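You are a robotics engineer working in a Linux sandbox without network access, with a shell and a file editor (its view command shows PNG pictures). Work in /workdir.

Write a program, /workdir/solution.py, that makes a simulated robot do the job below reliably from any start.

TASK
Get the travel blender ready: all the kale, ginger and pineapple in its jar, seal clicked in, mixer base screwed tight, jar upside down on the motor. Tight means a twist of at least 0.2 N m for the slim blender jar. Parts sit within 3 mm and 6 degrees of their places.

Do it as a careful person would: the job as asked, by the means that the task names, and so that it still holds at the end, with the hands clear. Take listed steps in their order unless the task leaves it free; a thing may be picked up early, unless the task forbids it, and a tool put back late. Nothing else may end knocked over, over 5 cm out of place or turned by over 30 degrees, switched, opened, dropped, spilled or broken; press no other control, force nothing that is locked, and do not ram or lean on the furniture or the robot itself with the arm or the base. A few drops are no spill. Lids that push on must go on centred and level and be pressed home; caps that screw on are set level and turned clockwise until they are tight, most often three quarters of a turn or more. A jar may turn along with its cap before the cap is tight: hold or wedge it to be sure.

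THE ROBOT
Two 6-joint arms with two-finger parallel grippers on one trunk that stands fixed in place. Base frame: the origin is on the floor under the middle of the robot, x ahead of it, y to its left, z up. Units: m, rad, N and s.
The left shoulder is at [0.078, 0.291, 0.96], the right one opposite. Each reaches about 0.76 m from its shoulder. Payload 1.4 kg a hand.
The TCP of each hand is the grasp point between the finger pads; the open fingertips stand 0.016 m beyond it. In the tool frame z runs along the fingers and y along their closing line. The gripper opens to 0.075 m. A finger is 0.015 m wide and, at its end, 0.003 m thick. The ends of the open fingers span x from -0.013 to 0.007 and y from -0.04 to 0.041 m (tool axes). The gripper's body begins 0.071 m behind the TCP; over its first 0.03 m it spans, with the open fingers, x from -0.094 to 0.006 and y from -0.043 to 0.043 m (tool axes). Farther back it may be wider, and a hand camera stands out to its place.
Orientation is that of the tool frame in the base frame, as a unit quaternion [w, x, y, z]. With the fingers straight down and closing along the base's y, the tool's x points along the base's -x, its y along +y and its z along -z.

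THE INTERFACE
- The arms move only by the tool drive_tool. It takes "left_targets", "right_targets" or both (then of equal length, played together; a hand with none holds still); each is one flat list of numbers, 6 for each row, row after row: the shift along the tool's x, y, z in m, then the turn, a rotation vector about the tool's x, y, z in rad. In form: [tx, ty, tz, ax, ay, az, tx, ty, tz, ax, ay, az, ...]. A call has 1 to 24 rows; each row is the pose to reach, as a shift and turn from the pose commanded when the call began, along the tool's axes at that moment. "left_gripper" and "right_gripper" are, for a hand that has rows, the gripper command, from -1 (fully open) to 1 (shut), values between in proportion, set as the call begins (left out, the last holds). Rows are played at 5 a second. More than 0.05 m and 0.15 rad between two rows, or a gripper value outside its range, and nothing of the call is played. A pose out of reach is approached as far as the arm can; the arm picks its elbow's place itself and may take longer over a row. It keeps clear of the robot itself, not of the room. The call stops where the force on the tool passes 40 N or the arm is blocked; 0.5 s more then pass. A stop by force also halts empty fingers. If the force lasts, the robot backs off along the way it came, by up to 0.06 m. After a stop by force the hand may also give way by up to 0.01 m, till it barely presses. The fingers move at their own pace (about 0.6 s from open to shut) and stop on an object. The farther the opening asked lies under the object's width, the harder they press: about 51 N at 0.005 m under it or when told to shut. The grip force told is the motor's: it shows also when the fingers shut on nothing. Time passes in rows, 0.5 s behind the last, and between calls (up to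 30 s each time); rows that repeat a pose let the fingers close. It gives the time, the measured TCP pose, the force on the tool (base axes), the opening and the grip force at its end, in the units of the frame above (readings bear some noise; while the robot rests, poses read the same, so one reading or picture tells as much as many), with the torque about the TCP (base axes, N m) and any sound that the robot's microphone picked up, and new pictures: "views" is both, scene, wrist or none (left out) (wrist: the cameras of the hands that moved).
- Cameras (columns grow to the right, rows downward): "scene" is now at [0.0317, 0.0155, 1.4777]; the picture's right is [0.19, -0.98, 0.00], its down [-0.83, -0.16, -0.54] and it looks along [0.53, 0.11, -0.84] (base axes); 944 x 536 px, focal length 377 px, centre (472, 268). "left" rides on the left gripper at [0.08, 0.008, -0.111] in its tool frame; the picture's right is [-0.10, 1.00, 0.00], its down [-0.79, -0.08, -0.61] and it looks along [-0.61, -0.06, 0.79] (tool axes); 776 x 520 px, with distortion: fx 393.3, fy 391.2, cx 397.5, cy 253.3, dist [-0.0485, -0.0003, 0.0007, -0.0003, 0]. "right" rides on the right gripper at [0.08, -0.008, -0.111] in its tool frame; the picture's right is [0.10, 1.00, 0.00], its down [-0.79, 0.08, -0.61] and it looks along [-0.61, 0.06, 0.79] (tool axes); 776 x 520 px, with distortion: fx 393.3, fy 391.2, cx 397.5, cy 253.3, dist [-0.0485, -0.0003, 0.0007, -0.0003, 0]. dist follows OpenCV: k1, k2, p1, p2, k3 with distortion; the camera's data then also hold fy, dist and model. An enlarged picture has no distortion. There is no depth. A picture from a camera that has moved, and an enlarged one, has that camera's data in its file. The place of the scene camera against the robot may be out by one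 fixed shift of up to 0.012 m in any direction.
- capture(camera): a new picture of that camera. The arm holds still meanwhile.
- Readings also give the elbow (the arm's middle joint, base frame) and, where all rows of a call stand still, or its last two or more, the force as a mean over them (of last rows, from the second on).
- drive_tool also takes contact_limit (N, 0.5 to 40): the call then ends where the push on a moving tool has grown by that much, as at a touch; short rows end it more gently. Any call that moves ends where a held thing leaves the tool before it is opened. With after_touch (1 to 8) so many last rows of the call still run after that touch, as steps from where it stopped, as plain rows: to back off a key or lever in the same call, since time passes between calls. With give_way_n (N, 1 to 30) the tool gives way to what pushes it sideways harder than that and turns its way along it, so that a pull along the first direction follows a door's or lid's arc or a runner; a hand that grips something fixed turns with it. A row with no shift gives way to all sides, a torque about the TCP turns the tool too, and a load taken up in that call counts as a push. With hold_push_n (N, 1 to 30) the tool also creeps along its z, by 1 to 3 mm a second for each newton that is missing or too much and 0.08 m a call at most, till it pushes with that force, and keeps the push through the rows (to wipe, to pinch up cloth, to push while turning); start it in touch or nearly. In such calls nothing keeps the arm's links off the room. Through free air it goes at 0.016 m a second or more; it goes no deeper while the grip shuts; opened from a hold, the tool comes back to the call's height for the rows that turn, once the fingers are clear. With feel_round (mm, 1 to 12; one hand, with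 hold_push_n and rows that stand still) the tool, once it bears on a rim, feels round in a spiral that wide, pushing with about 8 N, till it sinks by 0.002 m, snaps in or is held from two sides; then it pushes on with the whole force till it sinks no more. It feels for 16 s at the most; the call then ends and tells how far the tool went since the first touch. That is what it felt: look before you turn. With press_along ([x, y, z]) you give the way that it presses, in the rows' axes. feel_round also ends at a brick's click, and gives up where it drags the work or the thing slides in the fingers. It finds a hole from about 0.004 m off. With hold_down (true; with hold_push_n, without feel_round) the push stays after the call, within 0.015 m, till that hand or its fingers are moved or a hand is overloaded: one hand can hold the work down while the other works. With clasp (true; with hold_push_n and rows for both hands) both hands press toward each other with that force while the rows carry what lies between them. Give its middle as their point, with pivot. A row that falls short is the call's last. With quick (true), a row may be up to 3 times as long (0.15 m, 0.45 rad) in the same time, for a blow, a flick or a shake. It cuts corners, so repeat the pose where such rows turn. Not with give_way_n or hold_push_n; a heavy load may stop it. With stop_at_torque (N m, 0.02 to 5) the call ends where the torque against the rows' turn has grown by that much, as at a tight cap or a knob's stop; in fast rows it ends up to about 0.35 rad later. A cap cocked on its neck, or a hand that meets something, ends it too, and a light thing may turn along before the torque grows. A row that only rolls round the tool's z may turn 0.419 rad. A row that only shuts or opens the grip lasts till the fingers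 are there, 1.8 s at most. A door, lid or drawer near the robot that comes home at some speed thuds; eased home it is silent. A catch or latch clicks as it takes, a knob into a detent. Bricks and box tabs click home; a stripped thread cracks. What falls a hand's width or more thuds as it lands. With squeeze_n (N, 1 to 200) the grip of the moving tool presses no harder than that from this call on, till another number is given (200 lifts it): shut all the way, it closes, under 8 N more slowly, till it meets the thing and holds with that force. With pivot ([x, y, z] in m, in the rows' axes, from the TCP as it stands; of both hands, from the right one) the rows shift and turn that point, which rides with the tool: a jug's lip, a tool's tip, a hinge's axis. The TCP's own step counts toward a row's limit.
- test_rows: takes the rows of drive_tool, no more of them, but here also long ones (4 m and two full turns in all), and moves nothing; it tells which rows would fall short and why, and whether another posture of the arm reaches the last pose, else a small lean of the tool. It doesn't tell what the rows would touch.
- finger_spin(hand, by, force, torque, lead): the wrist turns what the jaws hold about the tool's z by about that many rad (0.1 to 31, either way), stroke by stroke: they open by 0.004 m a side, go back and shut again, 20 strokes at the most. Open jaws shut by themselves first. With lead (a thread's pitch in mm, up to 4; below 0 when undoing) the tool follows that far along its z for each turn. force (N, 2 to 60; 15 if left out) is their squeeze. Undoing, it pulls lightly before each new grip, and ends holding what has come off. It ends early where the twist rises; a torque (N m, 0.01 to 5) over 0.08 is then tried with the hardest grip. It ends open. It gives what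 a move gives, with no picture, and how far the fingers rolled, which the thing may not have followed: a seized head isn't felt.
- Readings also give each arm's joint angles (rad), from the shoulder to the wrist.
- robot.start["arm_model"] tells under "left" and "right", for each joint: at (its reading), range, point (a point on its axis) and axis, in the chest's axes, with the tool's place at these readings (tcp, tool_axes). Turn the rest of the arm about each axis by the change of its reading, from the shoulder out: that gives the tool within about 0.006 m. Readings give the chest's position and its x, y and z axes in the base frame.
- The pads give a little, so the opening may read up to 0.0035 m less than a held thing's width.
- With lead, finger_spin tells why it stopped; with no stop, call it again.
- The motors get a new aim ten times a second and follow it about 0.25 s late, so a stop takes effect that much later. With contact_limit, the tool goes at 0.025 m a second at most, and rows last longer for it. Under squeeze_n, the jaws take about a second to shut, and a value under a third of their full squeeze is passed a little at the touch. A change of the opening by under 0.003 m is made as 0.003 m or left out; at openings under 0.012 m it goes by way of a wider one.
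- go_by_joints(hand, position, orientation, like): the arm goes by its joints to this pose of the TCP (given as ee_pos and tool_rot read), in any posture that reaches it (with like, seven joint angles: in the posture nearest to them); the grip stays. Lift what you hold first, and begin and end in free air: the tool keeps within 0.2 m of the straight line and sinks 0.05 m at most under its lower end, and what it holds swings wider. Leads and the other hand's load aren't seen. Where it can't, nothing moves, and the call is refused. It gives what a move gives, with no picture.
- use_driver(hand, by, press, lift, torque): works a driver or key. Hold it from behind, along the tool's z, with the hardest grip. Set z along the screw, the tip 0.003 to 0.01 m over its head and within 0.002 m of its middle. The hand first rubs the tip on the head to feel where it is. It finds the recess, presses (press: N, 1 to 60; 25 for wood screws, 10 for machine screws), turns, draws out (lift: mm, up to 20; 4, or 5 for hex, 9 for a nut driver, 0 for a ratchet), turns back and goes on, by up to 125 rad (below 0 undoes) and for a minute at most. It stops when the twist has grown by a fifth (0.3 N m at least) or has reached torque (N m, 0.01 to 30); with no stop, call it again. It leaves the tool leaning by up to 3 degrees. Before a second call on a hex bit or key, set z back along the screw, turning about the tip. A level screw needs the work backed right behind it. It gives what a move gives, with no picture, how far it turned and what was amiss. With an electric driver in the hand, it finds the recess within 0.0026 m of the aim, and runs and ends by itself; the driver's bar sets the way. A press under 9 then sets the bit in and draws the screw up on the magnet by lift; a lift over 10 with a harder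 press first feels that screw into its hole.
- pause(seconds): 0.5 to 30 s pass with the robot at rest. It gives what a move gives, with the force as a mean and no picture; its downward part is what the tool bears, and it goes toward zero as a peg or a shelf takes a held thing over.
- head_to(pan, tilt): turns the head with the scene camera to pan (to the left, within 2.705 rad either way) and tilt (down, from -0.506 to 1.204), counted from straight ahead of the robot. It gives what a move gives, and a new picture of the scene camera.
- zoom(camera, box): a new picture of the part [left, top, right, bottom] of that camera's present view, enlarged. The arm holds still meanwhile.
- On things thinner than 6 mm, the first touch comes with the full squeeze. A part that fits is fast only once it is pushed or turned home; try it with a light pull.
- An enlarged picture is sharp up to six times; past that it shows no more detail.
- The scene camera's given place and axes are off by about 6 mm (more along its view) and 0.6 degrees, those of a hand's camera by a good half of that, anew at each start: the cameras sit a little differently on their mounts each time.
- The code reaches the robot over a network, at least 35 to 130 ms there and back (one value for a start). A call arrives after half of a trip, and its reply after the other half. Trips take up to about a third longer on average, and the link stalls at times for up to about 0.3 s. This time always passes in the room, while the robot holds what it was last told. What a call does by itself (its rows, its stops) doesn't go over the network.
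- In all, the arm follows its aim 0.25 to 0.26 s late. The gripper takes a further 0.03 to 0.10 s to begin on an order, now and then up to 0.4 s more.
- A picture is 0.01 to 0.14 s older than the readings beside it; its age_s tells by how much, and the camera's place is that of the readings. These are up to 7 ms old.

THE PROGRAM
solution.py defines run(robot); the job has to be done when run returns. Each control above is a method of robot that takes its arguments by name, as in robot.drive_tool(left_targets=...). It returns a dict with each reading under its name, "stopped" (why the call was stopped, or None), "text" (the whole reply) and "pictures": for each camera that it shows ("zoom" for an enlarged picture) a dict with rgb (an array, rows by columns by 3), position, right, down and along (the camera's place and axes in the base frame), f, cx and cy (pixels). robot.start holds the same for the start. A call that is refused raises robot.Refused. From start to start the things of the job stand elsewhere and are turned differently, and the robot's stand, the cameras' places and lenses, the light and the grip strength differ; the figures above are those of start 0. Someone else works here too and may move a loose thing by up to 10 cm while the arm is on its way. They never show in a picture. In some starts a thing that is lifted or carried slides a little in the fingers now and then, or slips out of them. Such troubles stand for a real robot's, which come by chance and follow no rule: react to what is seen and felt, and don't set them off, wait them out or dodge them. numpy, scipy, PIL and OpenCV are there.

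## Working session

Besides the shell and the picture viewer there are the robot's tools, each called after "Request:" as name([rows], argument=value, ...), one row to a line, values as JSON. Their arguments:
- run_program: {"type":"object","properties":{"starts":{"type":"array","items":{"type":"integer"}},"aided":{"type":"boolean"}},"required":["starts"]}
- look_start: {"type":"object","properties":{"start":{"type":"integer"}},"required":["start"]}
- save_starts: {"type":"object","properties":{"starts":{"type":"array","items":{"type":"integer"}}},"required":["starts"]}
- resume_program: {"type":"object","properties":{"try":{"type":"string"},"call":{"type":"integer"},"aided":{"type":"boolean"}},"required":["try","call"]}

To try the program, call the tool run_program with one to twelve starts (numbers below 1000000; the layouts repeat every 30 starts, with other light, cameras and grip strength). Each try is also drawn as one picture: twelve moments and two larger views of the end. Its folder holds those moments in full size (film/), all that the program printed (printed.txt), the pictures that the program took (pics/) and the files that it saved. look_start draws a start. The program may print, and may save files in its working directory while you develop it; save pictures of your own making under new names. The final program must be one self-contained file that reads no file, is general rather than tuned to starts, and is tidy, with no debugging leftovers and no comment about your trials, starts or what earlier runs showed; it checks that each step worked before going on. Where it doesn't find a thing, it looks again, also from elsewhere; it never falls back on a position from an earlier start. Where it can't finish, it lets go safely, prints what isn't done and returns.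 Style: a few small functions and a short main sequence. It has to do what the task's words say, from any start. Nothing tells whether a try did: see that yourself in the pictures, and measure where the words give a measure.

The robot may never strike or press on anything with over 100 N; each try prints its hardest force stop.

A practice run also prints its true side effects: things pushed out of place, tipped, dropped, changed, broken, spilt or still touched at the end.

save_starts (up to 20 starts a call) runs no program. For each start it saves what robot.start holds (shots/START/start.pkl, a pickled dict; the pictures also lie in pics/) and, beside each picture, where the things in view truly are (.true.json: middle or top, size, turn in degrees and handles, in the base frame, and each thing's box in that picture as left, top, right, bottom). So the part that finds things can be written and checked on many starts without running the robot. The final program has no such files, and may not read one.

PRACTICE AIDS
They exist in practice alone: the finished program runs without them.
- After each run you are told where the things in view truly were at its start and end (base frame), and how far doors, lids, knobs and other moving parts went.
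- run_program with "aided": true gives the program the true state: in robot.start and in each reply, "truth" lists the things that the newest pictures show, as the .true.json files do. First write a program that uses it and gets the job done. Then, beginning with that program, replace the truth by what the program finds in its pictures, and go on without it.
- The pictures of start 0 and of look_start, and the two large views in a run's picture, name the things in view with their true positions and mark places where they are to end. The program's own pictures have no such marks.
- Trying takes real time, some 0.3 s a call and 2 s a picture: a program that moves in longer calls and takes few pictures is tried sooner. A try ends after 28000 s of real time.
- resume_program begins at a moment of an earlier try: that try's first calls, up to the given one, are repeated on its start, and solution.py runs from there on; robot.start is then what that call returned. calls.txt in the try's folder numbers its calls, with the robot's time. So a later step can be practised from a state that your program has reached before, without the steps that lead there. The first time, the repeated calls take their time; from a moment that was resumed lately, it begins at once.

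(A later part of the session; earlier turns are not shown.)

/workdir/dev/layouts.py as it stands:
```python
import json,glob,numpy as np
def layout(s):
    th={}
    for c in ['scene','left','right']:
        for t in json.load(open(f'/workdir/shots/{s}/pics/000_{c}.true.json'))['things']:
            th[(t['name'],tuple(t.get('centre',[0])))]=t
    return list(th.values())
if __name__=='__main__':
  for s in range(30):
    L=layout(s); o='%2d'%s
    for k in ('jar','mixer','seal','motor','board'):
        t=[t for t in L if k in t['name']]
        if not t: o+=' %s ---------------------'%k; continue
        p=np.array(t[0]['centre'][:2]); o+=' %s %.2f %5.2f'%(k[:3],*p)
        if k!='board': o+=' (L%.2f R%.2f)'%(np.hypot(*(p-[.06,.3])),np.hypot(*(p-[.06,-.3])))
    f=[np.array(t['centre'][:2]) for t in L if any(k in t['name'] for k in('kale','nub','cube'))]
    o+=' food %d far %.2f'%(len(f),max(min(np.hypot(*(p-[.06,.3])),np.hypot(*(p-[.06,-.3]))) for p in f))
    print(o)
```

```bash
cd /workdir/dev && cat p7_looking.py && cat trial.py harness.py
```

```text
# ---------------------------------------------------------------- looking

# The scores at which a thing counts as found anywhere, and as seen again at its place.
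SURE = {"kale": 0.68, "ginger": 0.55, "pineapple": 0.68, "ring": 0.45, "base": 0.35, "jar": 0.23, "blender": 0.3, "motor": 0.5}
LIKELY = {"kale": 0.54, "ginger": 0.44, "pineapple": 0.54, "ring": 0.36, "base": 0.17, "jar": 0.16, "blender": 0.17, "motor": 0.2}
OUTLOOKS = np.array([[0.04, 0.1, 1.72, 1.32, 0.96, 0.04], [0.39, 0.09, 1.53, 1.22, 1.44, -0.93], [0.51, -0.42, 2.21, 0.79, 1.71, -0.6],
                     [0.83, -0.07, 2.25, 0.39, 2.07, -1.36], [1.1, 0.75, 1.19, 1.28, 2.3, -1.55], [0.88, 0.39, 1.19, 1.3, 1.74, 1.52],
                     [0.27, 0.44, 1.49, 1.06, 1.15, 1.03], [0.27, -0.24, 2.38, 0.39, 0.98, 1.68]])


def overview(rig):
    """A sharp picture of the whole table from the head."""
    wide = rig.lens = rig.do("capture", camera="scene")["pictures"]["scene"]
    size = 0.9 * wide["f"] * np.divide(wide["rgb"].shape[1::-1], wide["rgb"].shape[1])
    corners = [np.array([wide["cx"] - 0.75 * wide["f"], wide["cy"]]) + (size - 4) * (i, j) for i in (0, 1) for j in (-1, 0)]
    tiles = [rig.do("zoom", camera="scene", box=np.int32([*c, *(c + size)]).tolist())["pictures"]["zoom"] for c in corners]
    return View(stitch([wide] + tiles), rig.calibration.head())


def close_up(rig, thing):
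    """An enlarged picture of a thing from the head."""
    x, y, z = apply(inv(rig.head.T), thing.middle)
    lens = rig.lens
    size = np.array(lens["rgb"].shape[1::-1])
    half = size / size[1] * lens["f"] * 0.14 / z
    middle = np.clip(lens["f"] * np.array([x, y]) / z + (lens["cx"], lens["cy"]), half, size - half)
    picture = rig.do("zoom", camera="scene", box=np.int32([*(middle - half), *(middle + half)]).tolist())["pictures"]["zoom"]
    return View(picture, rig.head.T, rig.head.wood)


def look(rig, hand):
    """A picture of the hand's camera, placed by the table's grain where enough of that shows."""
    picture, q = rig.do("capture", camera=hand)["pictures"][hand], rig.q(hand)
    view = View(picture, rig.calibration.camera(hand, q), rig.wood[hand])
    match = rig.calibration.add(hand, q, view, rig.head, rig.room)
    if match:
        view.T, rig.wood[hand] = rig.calibration.matched_camera(hand, *match), view.wood
    return view


def calibrate(rig):
    """Parks the arms, maps the table with the head camera and has both hands look at it from many sides."""
    for hand in SIDE:
        rig.follow(hand, [PARK], opening=FULL_OPENING)
    rig.calibration.nominal_head = camera_pose(rig.do("head_to", pan=0.0, tilt=1.0)["pictures"]["scene"])
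    rig.head = overview(rig)
    rig.room, rig.wood = Room(rig.head), dict.fromkeys(SIDE, rig.head.wood)
    for hand in SIDE:
        views = []
        for q in OUTLOOKS[rig.clearance(hand, OUTLOOKS) > 0.03]:
            rig.travel(hand, q)
            views.append(look(rig, hand))
        if len(rig.calibration.matches[hand]) < 4:
            raise Failed(f"the {hand} camera could not be matched to the table")
        rig.calibration.fingertips[hand] = find_fingertips(views, rig.calibration.mounts[hand])
        rig.travel(hand, PARK)
    rig.calibration.adjust()
    rig.calibration.fix_head()
    rig.head.T = rig.calibration.head()
    rig.room = Room(rig.head)


def park(rig, *hands):
    for hand in sorted(hands or SIDE, key=lambda hand: -rig.tool(hand)[2, 3]):
        if abs(rig.q(hand) - PARK).max() > 0.1:
            rig.travel(hand, PARK)


def in_sight(rig, eyes, spots):
    """Whether no tall thing stands between each spot and the eye."""
    rays = spots + 0.012 * UP + np.linspace(0, 0.24, 17)[:, None, None] * unit(eyes - spots)
    return np.all([rays[0, :, 2] > 0] + [box_distance(rays, *t.box()).min(0) > 0.008 for t in rig.things if t.height > 0.03], 0)


def visible(rig, view, thing):
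    """How much of a thing shows in a picture that was just taken."""
    points, eye = thing.spheres()[:, :3], view.T[:3, 3]
    rays = np.linspace(points, eye + 0.04 * unit(points - eye), 80)
    gaps = [box_distance(rays, *t.box()) for t in rig.things if t is not thing and t.height > 0.02]
    for centres, radii in (rig.spheres(hand, rig.q(hand)) for hand in SIDE):
        gaps.append((norm(rays[:, :, None] - centres) - radii).min(-1))
    framed = abs(view.project(points) / view.rgb.shape[1::-1] - 0.5).max(1) < 0.46
    return np.mean(framed & (np.min(gaps, (0, 1)) > 0))


def in_view(rig, view, thing):
    return visible(rig, view, thing) > 0.85


def viewpoints(rig):
    """Yields a picture from the head, then pictures from the hands: first those that show the most of what was hidden."""
    park(rig)
    rig.head = overview(rig)
    yield rig.head
    spots = rig.room.spots(0.012)
    spots = spots[~in_sight(rig, rig.head.T[:3, 3], spots)]
    shown = {}
    for hand in SIDE:
        for q in OUTLOOKS[rig.clearance(hand, OUTLOOKS) > 0.03]:
            T = rig.calibration.camera(hand, q)
            x, y, z = apply(inv(T), spots).T
            shown[hand, tuple(q)] = (abs(x) < 0.85 * z) & (abs(y + 0.33 * z) < 0.25 * z) & in_sight(rig, T[:3, 3], spots)
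    while shown:
        hand, q = max(shown, key=lambda key: shown[key].sum())
        seen = shown.pop((hand, q))
        shown = {key: mask & ~seen for key, mask in shown.items()}
        rig.travel(hand, np.array(q))
        view = look(rig, hand)
        rig.travel(hand, PARK)
        yield view


def measure(rig, views, thing):
    """Whether the views show a resting thing near its supposed place, and its pose by them."""
    shape, share = SHAPES[thing.kind], 1
    if thing.kind == "jar":
        shape, share = JAR_FROM_CLOSE_BY, np.clip(np.mean([visible(rig, view, thing) for view in views]), 0.4, 1)
    score, T = fit(views, shape, thing.T, [0, 0, 0.15 * (thing.kind in FOOD or thing.lies), 0.003, 0.003, 0])
    return score > share * LIKELY[thing.kind], T


def shows_ring(view, base):
    """Whether the ring's colour shows in the mouth of the base."""
    mouth = lathe(*[(r, BASE_H) for r in np.linspace(0.004, BASE_R, 8)])
    return view.sample("orange", apply(base.T, mouth)[None]).mean() > 0.05


def is_vacant(rig, thing):
    """Whether no known thing stands in the thing's place. The pale ginger is easily mistaken for the shadow beside something."""
    return all(norm((other.middle - thing.middle)[:2]) - other.radius - thing.radius > (0.008 if thing.kind == "ginger" and other.height > 0.03 else -0.012)
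               for other in rig.things + rig.doubted if other.kind != "rest" or thing.kind == "ginger")


def postures(rig, kind):
    """The ways in which a thing may rest, as ranges of turns and a pose. What was lost or is missed may have fallen over."""
    radius, height = SIZES[kind]
    yield (0, np.pi / 2) if kind in FOOD else None, np.eye(4)
    if kind in rig.upset & {"blender"}:
        yield None, upside_down(height)
    if kind in rig.upset & {"blender", "jar", "base"}:
        for yaw in np.arange(16) * np.pi / 8:
            yield (yaw, yaw + np.pi / 8), pose(rot([0, np.pi / 2, 0]), [-height / 2, 0, radius])


def candidates(rig, view, kind, count, spots):
    """Things of a kind that the view seems to show at the spots, the likeliest first."""
    found = []
    for way in postures(rig, kind):
        for score, T in search(view, kind, spots, count, *way):
            thing = Thing(kind, T)
            doubt = 1.15 if thing.lies or kind in FOOD and view is not rig.head else 1
            found.append((score / doubt / (1.5 if kind == "jar" and not in_view(rig, view, thing) else 1), thing))
    return [thing for score, thing in sorted(found, key=lambda f: -f[0]) if score > SURE[kind]]


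def sight(rig, view, kind, count, spots):
    """Adds what the view shows of a kind at the spots to the known things, till there are so many."""
    if kind in FOOD:
        spots = spots[in_sight(rig, view.T[:3, 3], spots)]
    for thing in candidates(rig, view, kind, count + 2 * (kind in FOOD), spots + REST * UP * (kind == "ring")):
        if len(rig.all(kind)) < count and is_vacant(rig, thing):
            if view is rig.head or not in_view(rig, rig.head, thing) or kind == "ring" or measure(rig, [rig.head], thing)[0]:
                if kind == "base" and "snap" in rig.heard and not shows_ring(view, thing):
                    thing.T = thing.T @ upside_down(BASE_H)
                rig.things.append(thing)
                if kind == "ring" and kind not in rig.upset and all(norm((rest.at - thing.at)[:2]) > 0.01 for rest in rig.all("rest")):
                    rig.things.append(Thing("rest", shift(*rig.room.surface(thing.at))))


def survey(rig):
    """Finds anew all that should be on the table."""
    rig.things = rig.all("rest")
    for view in viewpoints(rig):
        for kind, count in rig.expected.items():
            if len(rig.all(kind)) < count:
                sight(rig, view, kind, count, rig.room.surface(rig.room.spots()))
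        missing = [kind for kind, count in rig.expected.items() if len(rig.all(kind)) < count]
        if not missing:
            return
    rig.doubted = []
    rig.upset.update(missing)
    raise Failed(f"the {missing[0]} was not found")


def check_neighbours(rig, views, thing):
    for other in rig.all("jar", "blender", "base", "motor", *FOOD):
        if other is not thing and norm(other.at - thing.at) < 0.2:
            scores = [contrast(view, SHAPES[other.kind], other.T, other.T[None], 0.003)[0] for view in views if in_view(rig, view, other)]
            if scores and max(scores) < 0.35 * SURE[other.kind]:
                raise Failed(f"the {other.kind} has been moved")


def level_ring(rig, view, ring):
    """The pose of the ring on its rest or on the table, whichever suits its size in a close view."""
    spots = rig.room.surface(grid(ring.at - 0.028, ring.at + 0.028, 0.004).reshape(-1, 3))
    found = [best for height in (0, REST) for best in search(view, "ring", spots + height * UP)]
    return max(found, key=lambda f: f[0], default=(0, ring.T))[1]


def confirm(rig, hand, thing):
    """Measures a resting thing again from close by and gives the correction; fails if it or a neighbour has been moved."""
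    views, before = [look(rig, hand), close_up(rig, thing)], thing.middle
    check_neighbours(rig, views, thing)
    if thing.kind == "ring":
        thing.T = level_ring(rig, views[0], thing)
    seen, T = measure(rig, views[:1 + (thing.height > 0.1)], thing)
    if not seen:
        rig.doubted += [thing] * (thing.kind in FOOD)
        raise Failed(f"the {thing.kind} is not where it was seen")
    thing.T = T
    return shift(*(thing.middle - before))


def check_hold(rig, hand, *helpers):
    """Looks how a held thing lies in the fingers, in which it may have slid or swung; gives how far it has."""
    views = [look(rig, eye) for eye in (hand, *helpers)] + [close_up(rig, rig.carried(hand))]
    thing, tool = rig.carried(hand), rig.tool(hand)
    shape, play = SHAPES[thing.kind], 0.1 if thing.kind == "ring" else 0.02
    poses = [thing.T] + [fit(views, shape, thing.T, [play, 0.08 * k, play, 0.003 * k, 0.002, 0.003 * k], tool)[1] for k in (1, 3, 7)]
    scores = np.array([max(contrast(view, shape[:1], T, T[None], 0.001)[0] for view in views) for T in poses])
    print("hold", thing.kind, scores.round(2))
    T = poses[np.argmax(scores.clip(0.3) - [0, 0.04, 0.1, 0.15])]
    rig.held[hand].T = inv(tool) @ T
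    return norm(apply(T - thing.T, [0 * UP, thing.height * UP])).max()
"""runs lib with tracing; long log in log.txt, crops in sheet*.png, views in views.pkl"""
from harness import *
import harness,data,traceback,builtins,resource
LOG=[None]; RIG=[None]; DEPTH=[0]
def log(*a):
    if LOG[0] is None: LOG[0]=open('log.txt','w',buffering=1)
    r=RIG[0]; builtins.print('[%3d %3.0fs]'%(r.robot.n,r.state['time']) if r and r.robot else '',' '*DEPTH[0],*a,file=LOG[0])
harness.print=log
def both(*a): log(*a); builtins.print(*a)
lib.print=lambda *a:(both if str(a[0]).startswith(('Not done','Something')) else log)(*a)
def short(a):
    if isinstance(a,Thing): return '%s@%s'%(a.kind,a.at.round(3))
    if isinstance(a,str): return a
    if isinstance(a,np.ndarray) and a.shape==(4,4): return 'T%s z%s'%(a[:3,3].round(3),a[:3,2].round(2))
    return ''
def traced(name,after=None):
    f=getattr(lib,name)
    def g(*a,**k):
        log(name,*filter(None,map(short,a)),k or ''); DEPTH[0]+=1
        try: r=f(*a,**k)
        except Failed as e:
            if not hasattr(e,'told'): e.told=1; both('  !',name,'call',RIG[0].robot.n,e)
            raise
        finally: DEPTH[0]-=1
        if after: after(r,*a)
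        return r
    setattr(lib,name,g)
CROPS=[]; VIEWS=[]
def held_error(kind,T):
    return error(kind,T)+(' base '+error('base',T@upside_down(BLENDER_H)) if kind=='blender' else '')
def keep(label,v,kind,T,score=0,extra={}):
    rig=RIG[0]; im=data.crop(v,kind,T,200); cv2.putText(im,'%d %s %.2f'%(rig.robot.n,label,score),(3,14),0,0.45,(255,0,255),1); CROPS.append(im)
    ims=CROPS+[0*im]*(-len(CROPS)%8)
    for k in range(0,len(ims),40):
        if k+40>=len(CROPS): put('crops%d'%(k//40),np.vstack([np.hstack(ims[i:i+8]) for i in range(k,min(k+40,len(ims)),8)]))
    pickle.dump(dict(label=label,n=rig.robot.n,kind=kind,T=T,png=cv2.imencode('.png',v.rgb)[1],cam=v.T,f=v.f,centre=v.centre,dist=v.dist,wood=v.wood,truth=getattr(rig.robot,'last_truth',None),
                     tools={h:rig.tool(h) for h in SIDE},open={h:rig.opening(h) for h in SIDE},**extra),open('views.pkl','ab'))
FIT=lib.fit; HOLD=[]
def fit(views,shape,T,spread,*a,**k):
    s,T2=FIT(views,shape,T,spread,*a,**k); caller=sys._getframe(1)
    while caller.f_code.co_name.startswith(('<','measure')): caller=caller.f_back
    if caller.f_code.co_name=='check_hold': HOLD[:]=[views]; log('   fit %.2f'%s,(offset(inv(a[0])@T2,inv(a[0])@T)*[57,57,57,1000,1000,1000]).round(1))
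    elif caller.f_code.co_name!='search':
        kind=([k for k in SHAPES if SHAPES[k] is shape]+['jar'])[0]; log('fit',kind,'%.2f'%s,'moved',(offset(T2,T)*[57,57,57,1000,1000,1000]).round(1),error(kind,T2))
        for v in views: keep(caller.f_code.co_name[:7],v,kind,T2,s)
    return s,T2
def error(kind,T):
    rig=RIG[0]; c=[np.array(u['centre']) for u in (getattr(rig.robot,'last_truth',[]) if kind in FOOD else rig.robot.truth.values()) if KEY.get(kind,'?') in u['name']]
    return 'err %s'%((min(((apply(T,[0,0,SIZES['jar' if kind=='blender' else kind][1]/2])-p) for p in c),key=norm))*1000-getattr(rig,'off',0)).round(0) if c else ''
def peek(rig,hand,label):
    """development only: the held thing against the truth"""
    t=rig.held[hand]; p=rig.do('capture',camera=hand)['pictures'][hand]; v=View(p,rig.calibration.camera(hand,rig.q(hand)),rig.wood[hand]); T=rig.tool(hand)@t.T
    keep(label,v,t.kind,T); log('in hand',t.kind,error(t.kind,T),'open',rig.opening(hand),rig.state[hand+'_finger_force'])
def surveyed(r,rig):
    if rig.robot.seen and not hasattr(rig,'off'):
        truth=list(rig.robot.seen.values()); rig.off=np.median([min(((t.at+t.height/2*UP-np.array(u['centre'])) for u in truth if KEY[t.kind] in u['name']),key=norm) for t in rig.things if t.kind in KEY],0)*1000
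        checkpoint(rig,'cal',truth=truth)
    log('things',' '.join(short(t) for t in rig.things))
def instrument(peeks=True):
    lib.fit=fit
    ins=lib.insist
    def insist(c,what): log('plan',what,'%.2f'%c[0]); return ins(c,what)
    lib.insist=insist
    for n in NAMES:
        if hasattr(lib,n): traced(n,AFTER.get(n) if peeks or n=='survey' else None)
    for n in STEPS: traced(n,lambda r,rig,n=n:checkpoint(rig,n))
    def check_neighbours(rig,views,thing,f=lib.check_neighbours):
        log('near',' '.join('%s(%s)'%(o.kind[:3],','.join('%.2f'%(contrast(v,SHAPES[o.kind],o.T,o.T[None],0.003)[0]/SURE[o.kind]) if in_view(rig,v,o) else '-' for v in views)) for o in rig.all(*SURE) if o is not thing))
        return f(rig,views,thing)
    lib.check_neighbours=check_neighbours
    def check_hold(rig,hand,*a,f=lib.check_hold):
        T0=rig.held[hand].T; r=f(rig,hand,*a); t=rig.carried(hand); T0=rig.tool(hand)@T0
        log('  hold moved %.1f'%(r*1000),'before',held_error(t.kind,T0),'after',held_error(t.kind,t.T))
        for v in HOLD[0]: keep('hold',v,t.kind,t.T,extra=dict(T0=T0,hand=hand))
        return r
    lib.check_hold=check_hold
    lg=lib.let_go
    def let_go(rig,hand,*a):
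        if peeks and rig.held[hand] and rig.held[hand] not in rig.things: peek(rig,hand,'release')
        return lg(rig,hand,*a)
    lib.let_go=let_go
NAMES='survey put_down free_hands grasp take leave set_down relocate hand_over bring_jar put_in bring_base lay_seal sweep_rim press_seal offer close_on look_for_strays seat fetch'.split()
STEPS='fill_jar fit_seal screw_base mount'.split()
AFTER=dict(survey=surveyed,take=lambda r,rig,hand,*a:peek(rig,hand,'taken'),hand_over=lambda r,rig,giver,*a:peek(rig,OTHER[giver],'handed'),
           sweep_rim=lambda r,rig,hand,base,*a:(keep('swept',lib.look(rig,hand),'base',base.T),tell(rig,'seal','mixer')),
           lay_seal=lambda r,rig:(keep('laid',lib.close_up(rig,rig.the('base')),'base',rig.the('base').T),tell(rig,'seal','mixer')))
def trial(robot,resume=None,steps=None,peeks=True):
    instrument(peeks); R=lib.Rig
    try:
        if resume:
            RIG[0]=rig=restore(robot,resume)[0]
            for s in steps: lib.attempt(rig,getattr(lib,s)) if isinstance(s,str) else s(rig)
        else:
            def make(robot): RIG[0]=R(robot); return RIG[0]
            lib.Rig=make; R.__qualname__='Rig0'; lib.Rig0=R; lib.run(Logged(robot))
    except Exception as e:
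        log(traceback.format_exc()); both('ENDED',repr(e),[f.name for f in traceback.extract_tb(e.__traceback__) if f.name not in('g','trial')])
    both('cpu %.0f rss %d MB'%(time.process_time(),resource.getrusage(0).ru_maxrss/1000))
"""Development harness: logging, checkpoints."""
import sys,os,pickle,time
os.environ['OMP_NUM_THREADS']='1'; os.environ['OPENBLAS_NUM_THREADS']='1'
import lib
from lib import *
cv2.setNumThreads(1)
np.set_printoptions(precision=4,suppress=True,linewidth=200)
class Logged:
    def __init__(s,robot,n=0): s._r=robot; s.n=n; s.start=robot.start; s.Refused=robot.Refused; s.truth={}; s.verbose=False; s.seen={}
    def __getattr__(s,name):
        f=getattr(s._r,name)
        def g(**k):
            r=f(**k); s.n+=1
            for t in r.get('truth',[]): s.truth[t['name']]=t
            if r.get('truth'):
                s.last_truth=r['truth']; s.seen.update({(t['name'],tuple(t['centre'])):t for t in r['truth']})
            if notes(r) or r.get('stopped'): print('  [%d]'%s.n,name,{a:b for a,b in k.items() if 'targets' not in a},'->',r.get('stopped'),notes(r))
            return r
        return g
def notes(r): return ' | '.join(l for l in r['text'].split('\n') if not l.startswith(('left_','right_','time:','chest','head pan','left joints allow','right joints allow','taken')) and 'of its own' not in l)[:400]
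def checkpoint(rig,name,**extra):
    robot=rig.robot; maps=rig.head.maps,rig.head.channels; rig.robot=None; rig.head.maps={}; rig.head.channels=None; rig.state.pop('pictures',None)
    pickle.dump((rig,robot.n,extra),open(name+'.pkl','wb')); rig.robot=robot; rig.head.maps,rig.head.channels=maps
    print('CHECKPOINT',name,'call',robot.n)
def restore(robot,path):
    lib.Rig0=getattr(lib,'Rig0',lib.Rig); rig,n,extra=pickle.load(open(path,'rb')); h=rig.head
    rig.head=View(dict(rgb=h.rgb,f=h.f[0],cx=h.centre[0]+.5,cy=h.centre[1]+.5),h.T)
    rig.heard=getattr(rig,'heard',''); rig.upset=getattr(rig,'upset',set())
    if not hasattr(rig,'expected'): rig.expected={'motor':1,'jar':1,'base':1,'ring':1,**FOOD}; rig.doubted=[]; rig.room=Room(rig.head)
    if robot: rig.robot=Logged(robot,n); rig.state.update(robot.start)
    return rig,extra
def headzoom(rig,P,r):
    w=rig.head; f0=rig.lens['f']; c=np.array([rig.lens['cx'],rig.lens['cy']])
    X=apply(inv(w.T),np.array(P,float)); u,v=X[:2]/X[2]*f0+c; s=max(f0*r/X[2],536/12)
    p=rig.do('zoom',camera='scene',box=[int(u-s*944/536),int(v-s),int(u+s*944/536),int(v+s)])['pictures']['zoom']
    return View(p,w.T,w.wood)
def spheres_on(rig,v,hands=SIDE):
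    im=np.clip(v.rgb*1.6,0,255).astype(np.uint8)
    for h in hands:
        for p,r in zip(*rig.spheres(h,rig.q(h))):
            z=apply(inv(v.T),p)[2]
            if z>0.05: cv2.circle(im,tuple(np.int32(v.project(p).clip(-9999,9999))),int(r*v.f[0]/z),(255,0,255),1)
    return im
def put(name,im): cv2.imwrite(name+'.png',im[...,::-1])
def thing(rig,kind): return [t for t in rig.things if t.kind==kind][0]
def wristzoom(rig,hand,P,r):
    T=rig.calibration.camera(hand,rig.q(hand)); X=apply(inv(T),np.array(P,float)); u,v=X[:2]/X[2]*392+(397,253); s=max(392*r/X[2],44)
    u=np.clip(u,s*1.5,776-s*1.5); v=np.clip(v,s,520-s)
    p=rig.do('zoom',camera=hand,box=[int(u-s*1.49),int(v-s),int(u+s*1.49),int(v+s)])['pictures']['zoom']
    N=chain(hand,rig.q(hand))[-1]@rig.calibration.mounts[hand]
    return View(p,T@inv(N)@camera_pose(p),rig.wood[hand])
SHOTS=[]
def shot(v,label='',gain=1.4,w=520):
    im=v if isinstance(v,np.ndarray) else v.rgb
    im=cv2.resize(np.clip(im*float(gain),0,255).astype(np.uint8),(w,int(w*im.shape[0]/im.shape[1])),interpolation=cv2.INTER_AREA); im=np.pad(im,((0,max(0,int(w*0.675)-im.shape[0])),(0,0),(0,0)))[:int(w*0.675)]
    cv2.putText(im,'%d %s'%(len(SHOTS),label),(4,16),0,0.55,(255,0,255),2); SHOTS.append(im)
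    ims=SHOTS+[0*im]*(-len(SHOTS)%3)
    for k in range(0,len(ims),12): put('sheet%d'%(k//12),np.vstack([np.hstack(ims[i:i+3]) for i in range(k,min(k+12,len(ims)),3)]))
def tell(rig,*names):
    for n in names:
        for k,t in rig.robot.truth.items():
            if n in k: print('    truth',k,t['centre'],t['size'],'yaw',t['yaw'],'tilt',t['tilt'],t['foot_top_z'])
def status(rig,hand,label=''):
    s=rig.state; T=rig.tool(hand)
    print(label,'[%d] t=%.0f'%(rig.robot.n,s['time']),hand,T[:3,3].round(4),'open',s[hand+'_opening'],'ff',s[hand+'_finger_force'],'F',s[hand+'_force'],'M',s[hand+'_wrist_torque'])
def heading_to(hand,p): return bearing(np.array(p)-[0.06,0.3*SIDE[hand],0])
def track(rig,hand,label=''):
    """true blender pose against the model"""
    rig.do('capture',camera='scene'); rig.do('capture',camera=hand); t=rig.robot.truth; a,j=np.array(t['small mixer base']['centre']),np.array(t['slim blender jar']['centre'])
    b=rig.held[hand]; B=rig.tool(hand)@b.T; ax=unit(j-a); R=rig.tool(hand)[:3,:3]
    print(label,'[%d] t=%.0f'%(rig.robot.n,rig.state['time']),'jar-model in blender frame',(B[:3,:3].T@(j-apply(B,[0,0,BLENDER_H-JAR_H/2]))*1000).round(1),'tool: jar',(apply(inv(rig.tool(hand)),j)*1000).round(1),'axis',(R.T@ax).round(3),'model',b.T[:3,2].round(3),'down',(-R[2]).round(2),'open',rig.opening(hand),rig.state[hand+'_finger_force'])
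KEY={'kale':'kale','ginger':'nub','pineapple':'pineapple','ring':'seal','base':'mixer','jar':'jar','motor':'motor','blender':'jar'}
def true_things(rig):
    """all things from the newest scene + wrist pictures"""
    return rig.robot.last_truth
def compare(rig,truth):
    out=[]
    for t in rig.things:
        c=[np.array(u['centre']) for u in truth if KEY.get(t.kind,'?') in u['name']]
        if c: d=min(((t.at+t.height/2*UP-p) for p in c),key=norm); out.append((t.kind,d*1000))
    m=np.median([d for _,d in out],0); print('offset',m.round(1),' '.join('%s(%.0f,%.0f)'%(k[:3],*(d-m)[:2]) for k,d in out))
```

```bash
cd /workdir/dev && cat p3_outlines.py p4_room.py && python3 layouts.py | cut -c1-220 | head -40
```

```text
# ---------------------------------------------------------------- finding things by their outlines


def lathe(*profile):
    """Points on circles about z, each given as radius and height."""
    angles = np.linspace(0, 2 * np.pi, 48, endpoint=False)
    return np.concatenate([vector(r * np.cos(angles), r * np.sin(angles), z) for r, z in profile])


def block(x, y, z, rounding=0.0005, at=(0, 0, 0)):
    """Points on a box with rounded edges that stands on the given point."""
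    ways = unit(np.mgrid[-5:6:2, -5:6:2, -5:6:2].reshape(3, -1).T)
    return np.sign(ways) * (vector(x, y, z) / 2 - rounding) + ways * rounding + [0, 0, z / 2] + at


BITE, BOARD, REST, RAIL = 0.023, 0.012, 0.015, 0.011
RING_R, RING_HOLE, RING_H = 0.0266, 0.0209, 0.004
BASE_R, BASE_H, BASE_FLOOR = 0.03, 0.036, 0.018
JAR_R, JAR_H, NECK_R, NECK_H = 0.03, 0.155, 0.0265, 0.018
MOTOR_R, MOTOR_H, WELL_DEPTH = 0.048, 0.102, 0.02
BLENDER_H = JAR_H + BASE_FLOOR + RING_H
JAR, MOUTH = lathe((JAR_R - 0.002, 0), (JAR_R, 0.003), (JAR_R, JAR_H - NECK_H), (NECK_R, JAR_H)), lathe((NECK_R, JAR_H))

# Each thing is a list of convex parts: points on it, the map in which it stands out, and its weight (below 0: a hole).
SHAPES = {
    "kale": [(block(0.024, 0.024, 0.024, 0.009), "green", 1)],
    "ginger": [(block(0.022, 0.021, 0.022, 0.009), name, weight) for name, weight in (("tan edge", 1), ("tan", 0.5))],
    "pineapple": [(block(BITE, BITE, BITE, 0.0025), "yellow", 1)],
    "ring": [(lathe((RING_R, 0), (RING_R, RING_H)), "orange", 1), (lathe((RING_HOLE - 0.001, RING_H / 2)), "orange", -0.5)],
    "base": [(lathe((BASE_R - 0.0015, 0), (BASE_R - 0.0005, BASE_H)), "teal", 1)],
    "jar": [(JAR * [0.93, 0.93, 1], "haze", 1), (JAR, "edge", 0.7), (MOUTH, "haze", 0.3)],
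    "blender": [(lathe((BASE_R, BLENDER_H - BASE_H), (BASE_R - 0.001, BLENDER_H - 0.001)), "teal", 1), (JAR, "edge", 0.5)],
    "motor": [(lathe((0.0388, 0.081), (0.0367, MOTOR_H)), "dark", 1), (lathe((MOTOR_R, 0), (MOTOR_R, 0.008), (0.0367, MOTOR_H)), "dark", 0.7)],
    "board": [(np.concatenate([lathe((0.015, 0), (0.015, BOARD)) + (x, y, 0) for x in (-0.1, 0.1) for y in (-0.06, 0.06)]), "edge", 1)],
}
JAR_FROM_CLOSE_BY = [(JAR, "haze", 1), (JAR, "edge", 0.7), (MOUTH, "haze", 0.7), (MOUTH, "edge", 0.7), (JAR * [0.93, 0.93, 1], "shade", 1)]


def outline(cloud, eye, count):
    """Evenly spread points on the silhouette of a convex cloud, and the outward direction at each."""
    rays = cloud - eye
    axes = np.linalg.svd(rays.mean(0)[None])[2]
    flat = rays @ axes[1:].T / abs(rays @ axes[:1].T)
    hull = cv2.convexHull(flat.astype(np.float32), returnPoints=False)[:, 0]
    hull = np.r_[hull, hull[0]]
    length = np.r_[0, np.cumsum(norm(np.diff(flat[hull], axis=0)))]
    along = np.linspace(0, length[-1], count, endpoint=False)
    points = np.transpose([np.interp(along, length, c) for c in cloud[hull].T])
    out = unit(np.cross(np.diff(cloud[hull], axis=0)[np.searchsorted(length, along, "right") - 1], points - eye))
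    return points, out * np.sign(np.sum(out * (points - cloud.mean(0))))


def contrast(view, shape, T, poses, width=0.0, count=80):
    """How well the picture shows the shape's outline, as it is at T, at each of the poses: from 0 to 1."""
    eye = apply(inv(T), view.T[:3, 3])
    total = 0
    for cloud, name, weight in shape:
        points, out = outline(cloud, eye, count)
        out *= np.maximum(width, 1.8 * norm(points - eye) / view.f[0])[:, None]
        step = np.subtract(*(view.sample(name, apply(poses, points + side * out), outside=np.nan) for side in (-1, 1)))
        step = np.tanh(np.nan_to_num(step))
        if name == "edge":
            step = uniform_filter1d(step, count // 10, mode="wrap")
        total = total + weight * (abs(step) if "edge" in name else step).mean(-1)
    return total / sum(abs(part[2]) for part in shape)


def fit(views, shape, T, spread, frame=None):
    """The score and the pose near T at which the outline suits the views best. The spread is that of turns and shifts in the frame."""
    frame = shift(*apply(T, shape[0][0].mean(0))) if frame is None else frame
    x, scatter, inside = np.zeros(6), np.array(spread, float), inv(frame) @ T
    for _ in range(9):
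        tries = x + scatter * RANDOM.normal(size=(100 * np.count_nonzero(spread), 6))
        poses = frame @ twist(tries) @ inside
        width = 0.6 * apply(poses, shape[0][0].mean(0)[None]).std(0).max()
        scores = np.mean([contrast(view, shape, T, poses, width) for view in views], 0) - 0.002 * norm(tries / np.add(spread, 1e-9)) ** 2
        best = tries[np.argsort(-scores)[:len(tries) // 12]]
        x, scatter = best.mean(0), np.minimum(0.35 * scatter + best.std(0), 0.8 * scatter)
        T = frame @ twist(x) @ inside
    return np.mean([contrast(view, shape, T, T[None]) for view in views]), T


def search(view, kind, spots, count=1, yaws=None, posture=np.eye(4)):
    """The best few places among the spots for a thing, as score and pose, the best first."""
    shape, eye = SHAPES[kind], view.T[:3, 3]
    poses = shift(*spots.T) @ spin(bearing(spots - eye) if yaws is None else RANDOM.uniform(*yaws, len(spots))) @ posture
    middle = poses[norm(spots - spots.mean(0)).argmin()]
    scores = np.concatenate([contrast(view, shape, middle, part, 0.004, 32) for part in np.array_split(poses, len(poses) // 9000 + 1)])
    found = []
    while len(found) < count + 2 and scores.max() > 0.08:
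        best = scores.argmax()
        found.append(fit([view], shape, poses[best], [0, 0, 0 if yaws is None else np.ptp(yaws) / 5, 0.004, 0.004, 0]))
        scores[norm(spots - spots[best]) < 0.02] = 0
    return sorted(found, key=lambda f: -f[0])[:count]
# ---------------------------------------------------------------- the table and what stands round it

MAP_LOW, MAP_HIGH, MAP_STEP = (0.1, -0.8), (1.0, 0.7), 0.0015


def box(T, low, high, corner=0.0):
    """A box with rounded upright edges, by its corners in the frame T: the way into its own frame, its half size, the rounding."""
    return inv(T @ shift(*np.add(low, high) / 2)), np.subtract(high, low) / 2, corner


def box_distance(points, into, half, corner):
    local = (into[:3, :3] @ points.reshape(-1, 3).T + into[:3, 3:]).reshape(3, *points.shape[:-1])
    x, y, z = abs(local[0]) - half[0] + corner, abs(local[1]) - half[1] + corner, abs(local[2]) - half[2]
    level = np.sqrt(x.clip(0) ** 2 + y.clip(0) ** 2) + np.maximum(x, y).clip(max=0) - corner
    return np.sqrt(level.clip(0) ** 2 + z.clip(0) ** 2) + np.maximum(level, z).clip(max=0)


def largest(mask):
    _, labels, stats, _ = cv2.connectedComponentsWithStats(mask.astype(np.uint8))
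    return labels == 1 + np.r_[stats[1:, 4], 0].argmax()


def grain(light, mask, fine, coarse):
    """The pattern of the wood between two scales."""
    mask = mask.astype(np.float32)
    fine, coarse = (blur(light * mask, s) / (blur(mask, s) + 1e-4) for s in (fine, coarse))
    return np.tanh((fine - coarse) / 0.03) * mask


def plank_direction(points, pattern):
    """The heading across the planks: seen from there the pattern lines up best."""
    headings = np.arange(-1.2, 1.2, 0.004)
    lines = [np.bincount(np.int32((points[:, :2] @ [np.cos(h), np.sin(h)] + 2) / 0.003), pattern) for h in headings]
    return headings[np.argmax([np.sum(line ** 2) for line in lines])]


def find_leaflets(feet, frame):
    """Boxes for the leaning leaflets, from points where paper starts behind wood."""
    boxes, angles = [], np.arange(-0.4, 0.4, 0.01)
    turns = frame @ spin(angles)
    while len(feet) > 40 and len(boxes) < 4:
        depth = np.rint(apply(inv(turns), feet)[..., 0] / 0.006).astype(int)
        votes = np.array([np.bincount(d.clip(0, 299), minlength=300) for d in depth])
        votes[(abs(angles) > 0.06)[:, None] & (votes < 100)] = 0
        k, at = np.unravel_index(votes.argmax(), votes.shape)
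        if votes[k, at] < 40:
            break
        ends = np.percentile(apply(inv(turns[k]), feet[depth[k] == at])[:, 1], [2, 98])
        sheet = turns[k] @ shift(at * 0.006) @ pose(rot([0, 0.45, 0]))
        boxes.append(box(sheet, (-0.003, ends[0] - 0.02, 0), (0.2, ends[1] + 0.02, 0.3)))
        feet = feet[abs(depth[k] - at) > 3]
    return boxes


class Room:
    """The table, the walls, the leaflets, the pack and the chopping board, as the head camera shows them."""

    def __init__(self, view):
        ground = grid(MAP_LOW, MAP_HIGH, MAP_STEP)
        wood = view.sample("wood", ground) > 0.9
        top = largest(grow(grow(wood, -4), 4))
        pattern = grain(view.sample("light", ground), top, 1.5, 8)
        self.frame = shift(z=TABLE) @ spin(plank_direction(ground[top][::3], pattern[top][::3]))
        (self.front, right), (back, _) = np.percentile(apply(inv(self.frame), ground[top])[:, :2], [0.02, 99.98], 0)
        self.table = box(self.frame, (self.front, right, -0.2), (back, 2, 0))
        self.boxes = [box(self.frame, (-2, right - 0.5, -1), (2, right - 0.003, 2)), box(self.frame, (back, -2, -1), (2, 2, 2))]
        inside = box_distance(ground - 0.1 * UP, *self.table) < -0.004
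        grey = grow(grow(view.sample("grey", ground) > 0.5, -8), 8)
        before = view.sample("grey", ground - 0.012 * self.frame[:3, 0]) < 0.3
        self.boxes += find_leaflets(ground[grey & ~grow(grey, -1) & before & inside], self.frame)
        pack = ground[largest(view.sample("yellow", ground + 0.036 * UP) * inside * self.is_open(ground) > 1)]
        if len(pack) > 900:
            (x, y), size, angle = cv2.minAreaRect(pack[:, :2].astype(np.float32))
            half = np.add(size, 0.03) / 2
            self.boxes.append(box(shift(x, y, TABLE) @ spin(np.radians(angle)), (*-half, 0), (*half, 0.038)))
        self.board = self.find_board(view)
        self.wood_round = cv2.distanceTransform(np.uint8(grow(grow(top, 12), -12)), cv2.DIST_L2, 3) * MAP_STEP
        self.ground = self.surface(ground).astype(np.float32)
        self.bare = inside & (abs(box_distance(ground, *self.board)) > 0.012) & self.is_open(ground)

    def is_open(self, points):
        """Whether the points of the table's plane lie on it, clear of what stands there for good."""
        clear = np.min([box_distance(points, *b) for b in self.boxes], 0) > 0.008
        return clear & (box_distance(points - 0.1 * UP, *self.table) < 0)

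    def find_board(self, view):
        spots = self.spots(0.003, 0.07)
        yaw = bearing(self.frame[:3, 1])
        _, T = search(view, "board", spots[spots[:, 0] < 0.65], 5, (yaw - 0.2, yaw + 0.2))[0]
        return box(T, (-0.115, -0.075, -0.1), (0.115, 0.075, BOARD), 0.015)

    def spots(self, step=0.004, margin=0.01):
        """Places where something may stand."""
        points = grid(MAP_LOW, MAP_HIGH, step).reshape(-1, 3)
        return points[self.is_open(points) & (box_distance(points - 0.1 * UP, *self.table) < -margin)]

    def flat_round(self, points):
        """How far bare, level wood reaches round the points."""
        cells = np.clip(np.int32((points[..., :2] - MAP_LOW) / MAP_STEP), 0, np.subtract(self.wood_round.shape, 1))
        points = points * [1, 1, 0] + (TABLE - 0.045) * UP
        edges = abs(box_distance(points, *self.board)), -box_distance(points - 0.055 * UP, *self.table) - 0.02
        return np.min([*edges, self.wood_round[cells[..., 0], cells[..., 1]]], 0)

    def surface(self, points):
        """The points moved down or up onto the table or the board."""
        points = points * [1, 1, 0] + TABLE * UP
        return points + (box_distance(points, *self.board) < 0)[..., None] * BOARD * UP
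 0 jar 0.68  0.04 (L0.67 R0.71) mix 0.50 -0.09 (L0.59 R0.49) sea 0.71 -0.10 (L0.77 R0.68) mot 0.55  0.14 (L0.51 R0.66) boa 0.34  0.22 food 7 far 0.47
 1 jar 0.61  0.02 (L0.61 R0.64) mix 0.48 -0.11 (L0.58 R0.46) sea 0.73 -0.06 (L0.76 R0.72) mot 0.55  0.14 (L0.51 R0.66) boa 0.34  0.22 food 7 far 0.50
 2 jar 0.60  0.06 (L0.59 R0.64) mix 0.40  0.12 (L0.39 R0.54) sea 0.53 -0.09 (L0.61 R0.52) mot 0.51  0.17 (L0.47 R0.65) boa 0.30  0.26 food 7 far 0.60
 3 jar 0.58  0.06 (L0.57 R0.63) mix 0.49  0.01 (L0.52 R0.53) sea 0.68 -0.02 (L0.70 R0.68) mot 0.55  0.21 (L0.50 R0.71) boa 0.34  0.27 food 7 far 0.44
 4 jar 0.64 -0.02 (L0.66 R0.64) mix 0.54 -0.16 (L0.66 R0.50) sea 0.73 -0.18 (L0.82 R0.68) mot 0.55  0.07 (L0.54 R0.61) boa 0.34  0.15 food 7 far 0.67
 5 jar 0.65 -0.01 (L0.67 R0.66) mix 0.55 -0.03 (L0.59 R0.56) sea 0.57 -0.16 (L0.69 R0.53) mot 0.55  0.14 (L0.51 R0.66) boa 0.35  0.21 food 6 far 0.48
 6 jar 0.59  0.01 (L0.60 R0.61) mix 0.31 -0.04 (L0.42 R0.36) sea 0.58 -0.21 (L0.73 R0.53) mot 0.51  0.10 (L0.49 R0.61) boa 0.30  0.18 food 7 far 0.54
 7 jar 0.64  0.02 (L0.64 R0.66) mix 0.31  0.06 (L0.35 R0.44) sea 0.72 -0.12 (L0.78 R0.68) mot 0.55  0.14 (L0.51 R0.66) boa 0.34  0.22 food 7 far 0.52
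 8 jar 0.61  0.21 (L0.56 R0.75) mix 0.50  0.32 (L0.44 R0.76) sea 0.69 -0.05 (L0.72 R0.68) mot 0.51  0.17 (L0.47 R0.65) boa 0.31  0.24 food 7 far 0.55
 9 jar 0.65  0.14 (L0.61 R0.73) mix 0.51  0.04 (L0.52 R0.57) sea 0.65 -0.08 (L0.70 R0.63) mot 0.55  0.21 (L0.50 R0.71) boa 0.33  0.29 food 7 far 0.43
10 jar 0.53  0.05 (L0.53 R0.58) mix 0.43 -0.05 (L0.51 R0.45) sea 0.63 -0.06 (L0.68 R0.62) mot 0.48  0.14 (L0.45 R0.60) boa 0.27  0.22 food 7 far 0.57
11 jar 0.73 -0.05 (L0.75 R0.71) mix 0.57 -0.15 (L0.68 R0.53) sea 0.59 -0.29 (L0.80 R0.53) mot 0.58  0.03 (L0.59 R0.62) boa 0.33  0.12 food 7 far 0.52
12 jar 0.68  0.01 (L0.68 R0.69) mix 0.51 -0.16 (L0.64 R0.47) sea 0.65 -0.09 (L0.70 R0.62) mot 0.55  0.07 (L0.54 R0.61) boa 0.34  0.15 food 7 far 0.48
13 jar 0.57 -0.41 (L0.87 R0.52) mix 0.34 -0.39 (L0.74 R0.29) sea 0.50 -0.54 (L0.95 R0.50) mot 0.54 -0.24 (L0.72 R0.48) boa 0.45 -0.04 food 7 far 0.59
14 jar 0.68  0.14 (L0.65 R0.76) mix 0.48 -0.05 (L0.54 R0.49) sea 0.68  0.00 (L0.68 R0.69) mot 0.55  0.21 (L0.50 R0.71) boa 0.33  0.27 food 7 far 0.54
15 jar 0.65  0.09 (L0.62 R0.70) mix 0.50  0.02 (L0.52 R0.55) sea 0.62 -0.10 (L0.69 R0.59) mot 0.51  0.17 (L0.47 R0.65) boa 0.30  0.25 food 7 far 0.58
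16 jar 0.55 -0.00 (L0.57 R0.57) mix 0.54 -0.22 (L0.70 R0.48) sea 0.64 -0.06 (L0.69 R0.63) mot 0.51  0.10 (L0.49 R0.61) boa 0.30  0.18 food 7 far 0.49
17 jar 0.66  0.01 (L0.66 R0.67) mix 0.41 -0.07 (L0.51 R0.42) sea 0.65 -0.15 (L0.75 R0.61) mot 0.55  0.14 (L0.51 R0.66) boa 0.33  0.26 food 7 far 0.54
18 jar 0.37 -0.53 (L0.89 R0.39) mix 0.55 -0.58 (L1.01 R0.57) seal --------------------- mot 0.43 -0.39 (L0.79 R0.39) boa 0.33 -0.14 food 6 far 0.46
19 jar 0.71 -0.07 (L0.75 R0.69) mix 0.51 -0.10 (L0.61 R0.49) sea 0.67 -0.23 (L0.81 R0.61) mot 0.62  0.07 (L0.61 R0.67) boa 0.41  0.15 food 7 far 0.53
20 jar 0.66 -0.05 (L0.70 R0.65) mix 0.70 -0.27 (L0.86 R0.64) sea 0.58 -0.22 (L0.74 R0.53) mot 0.55  0.07 (L0.54 R0.61) boa 0.31  0.18 food 7 far 0.48
21 jar 0.66 -0.01 (L0.67 R0.67) mix 0.49 -0.14 (L0.62 R0.46) sea 0.73 -0.12 (L0.79 R0.69) mot 0.55  0.07 (L0.54 R0.61) boa 0.34  0.15 food 7 far 0.53
22 jar 0.52 -0.23 (L0.70 R0.47) mix 0.37 -0.23 (L0.61 R0.32) sea 0.44 -0.40 (L0.80 R0.39) motor --------------------- board --------------------- food 7 far 0.53
23 jar 0.66  0.12 (L0.62 R0.73) mix 0.47 -0.09 (L0.57 R0.46) sea 0.56  0.04 (L0.57 R0.61) mot 0.51  0.17 (L0.47 R0.65) boa 0.30  0.26 food 7 far 0.46
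24 jar 0.57 -0.06 (L0.63 R0.56) mix 0.26  0.02 (L0.34 R0.38) sea 0.55 -0.18 (L0.69 R0.50) mot 0.51  0.10 (L0.49 R0.61) boa 0.31  0.16 food 7 far 0.62
25 jar 0.61  0.06 (L0.60 R0.66) mix 0.47 -0.01 (L0.51 R0.50) sea 0.68 -0.07 (L0.72 R0.66) mot 0.55  0.14 (L0.51 R0.66) boa 0.34  0.22 food 7 far 0.44
26 jar 0.57  0.05 (L0.57 R0.62) mix 0.69  0.15 (L0.65 R0.77) sea 0.64 -0.07 (L0.69 R0.62) mot 0.51  0.17 (L0.47 R0.65) boa 0.30  0.26 food 7 far 0.42
27 jar 0.68  0.05 (L0.67 R0.71) mix 0.36  0.01 (L0.42 R0.43) sea 0.60 -0.18 (L0.72 R0.56) mot 0.55  0.14 (L0.51 R0.66) boa 0.34  0.22 food 7 far 0.51
28 jar 0.63  0.02 (L0.64 R0.65) mix 0.52 -0.23 (L0.70 R0.46) sea 0.57 -0.14 (L0.67 R0.53) mot 0.51  0.10 (L0.49 R0.61) boa 0.32  0.19 food 7 far 0.44
29 jar 0.65 -0.02 (L0.67 R0.65) mix 0.21  0.08 (L0.26 R0.41) sea 0.62 -0.19 (L0.74 R0.57) mot 0.51  0.10 (L0.49 R0.61) boa 0.30  0.18 food 7 far 0.45
```

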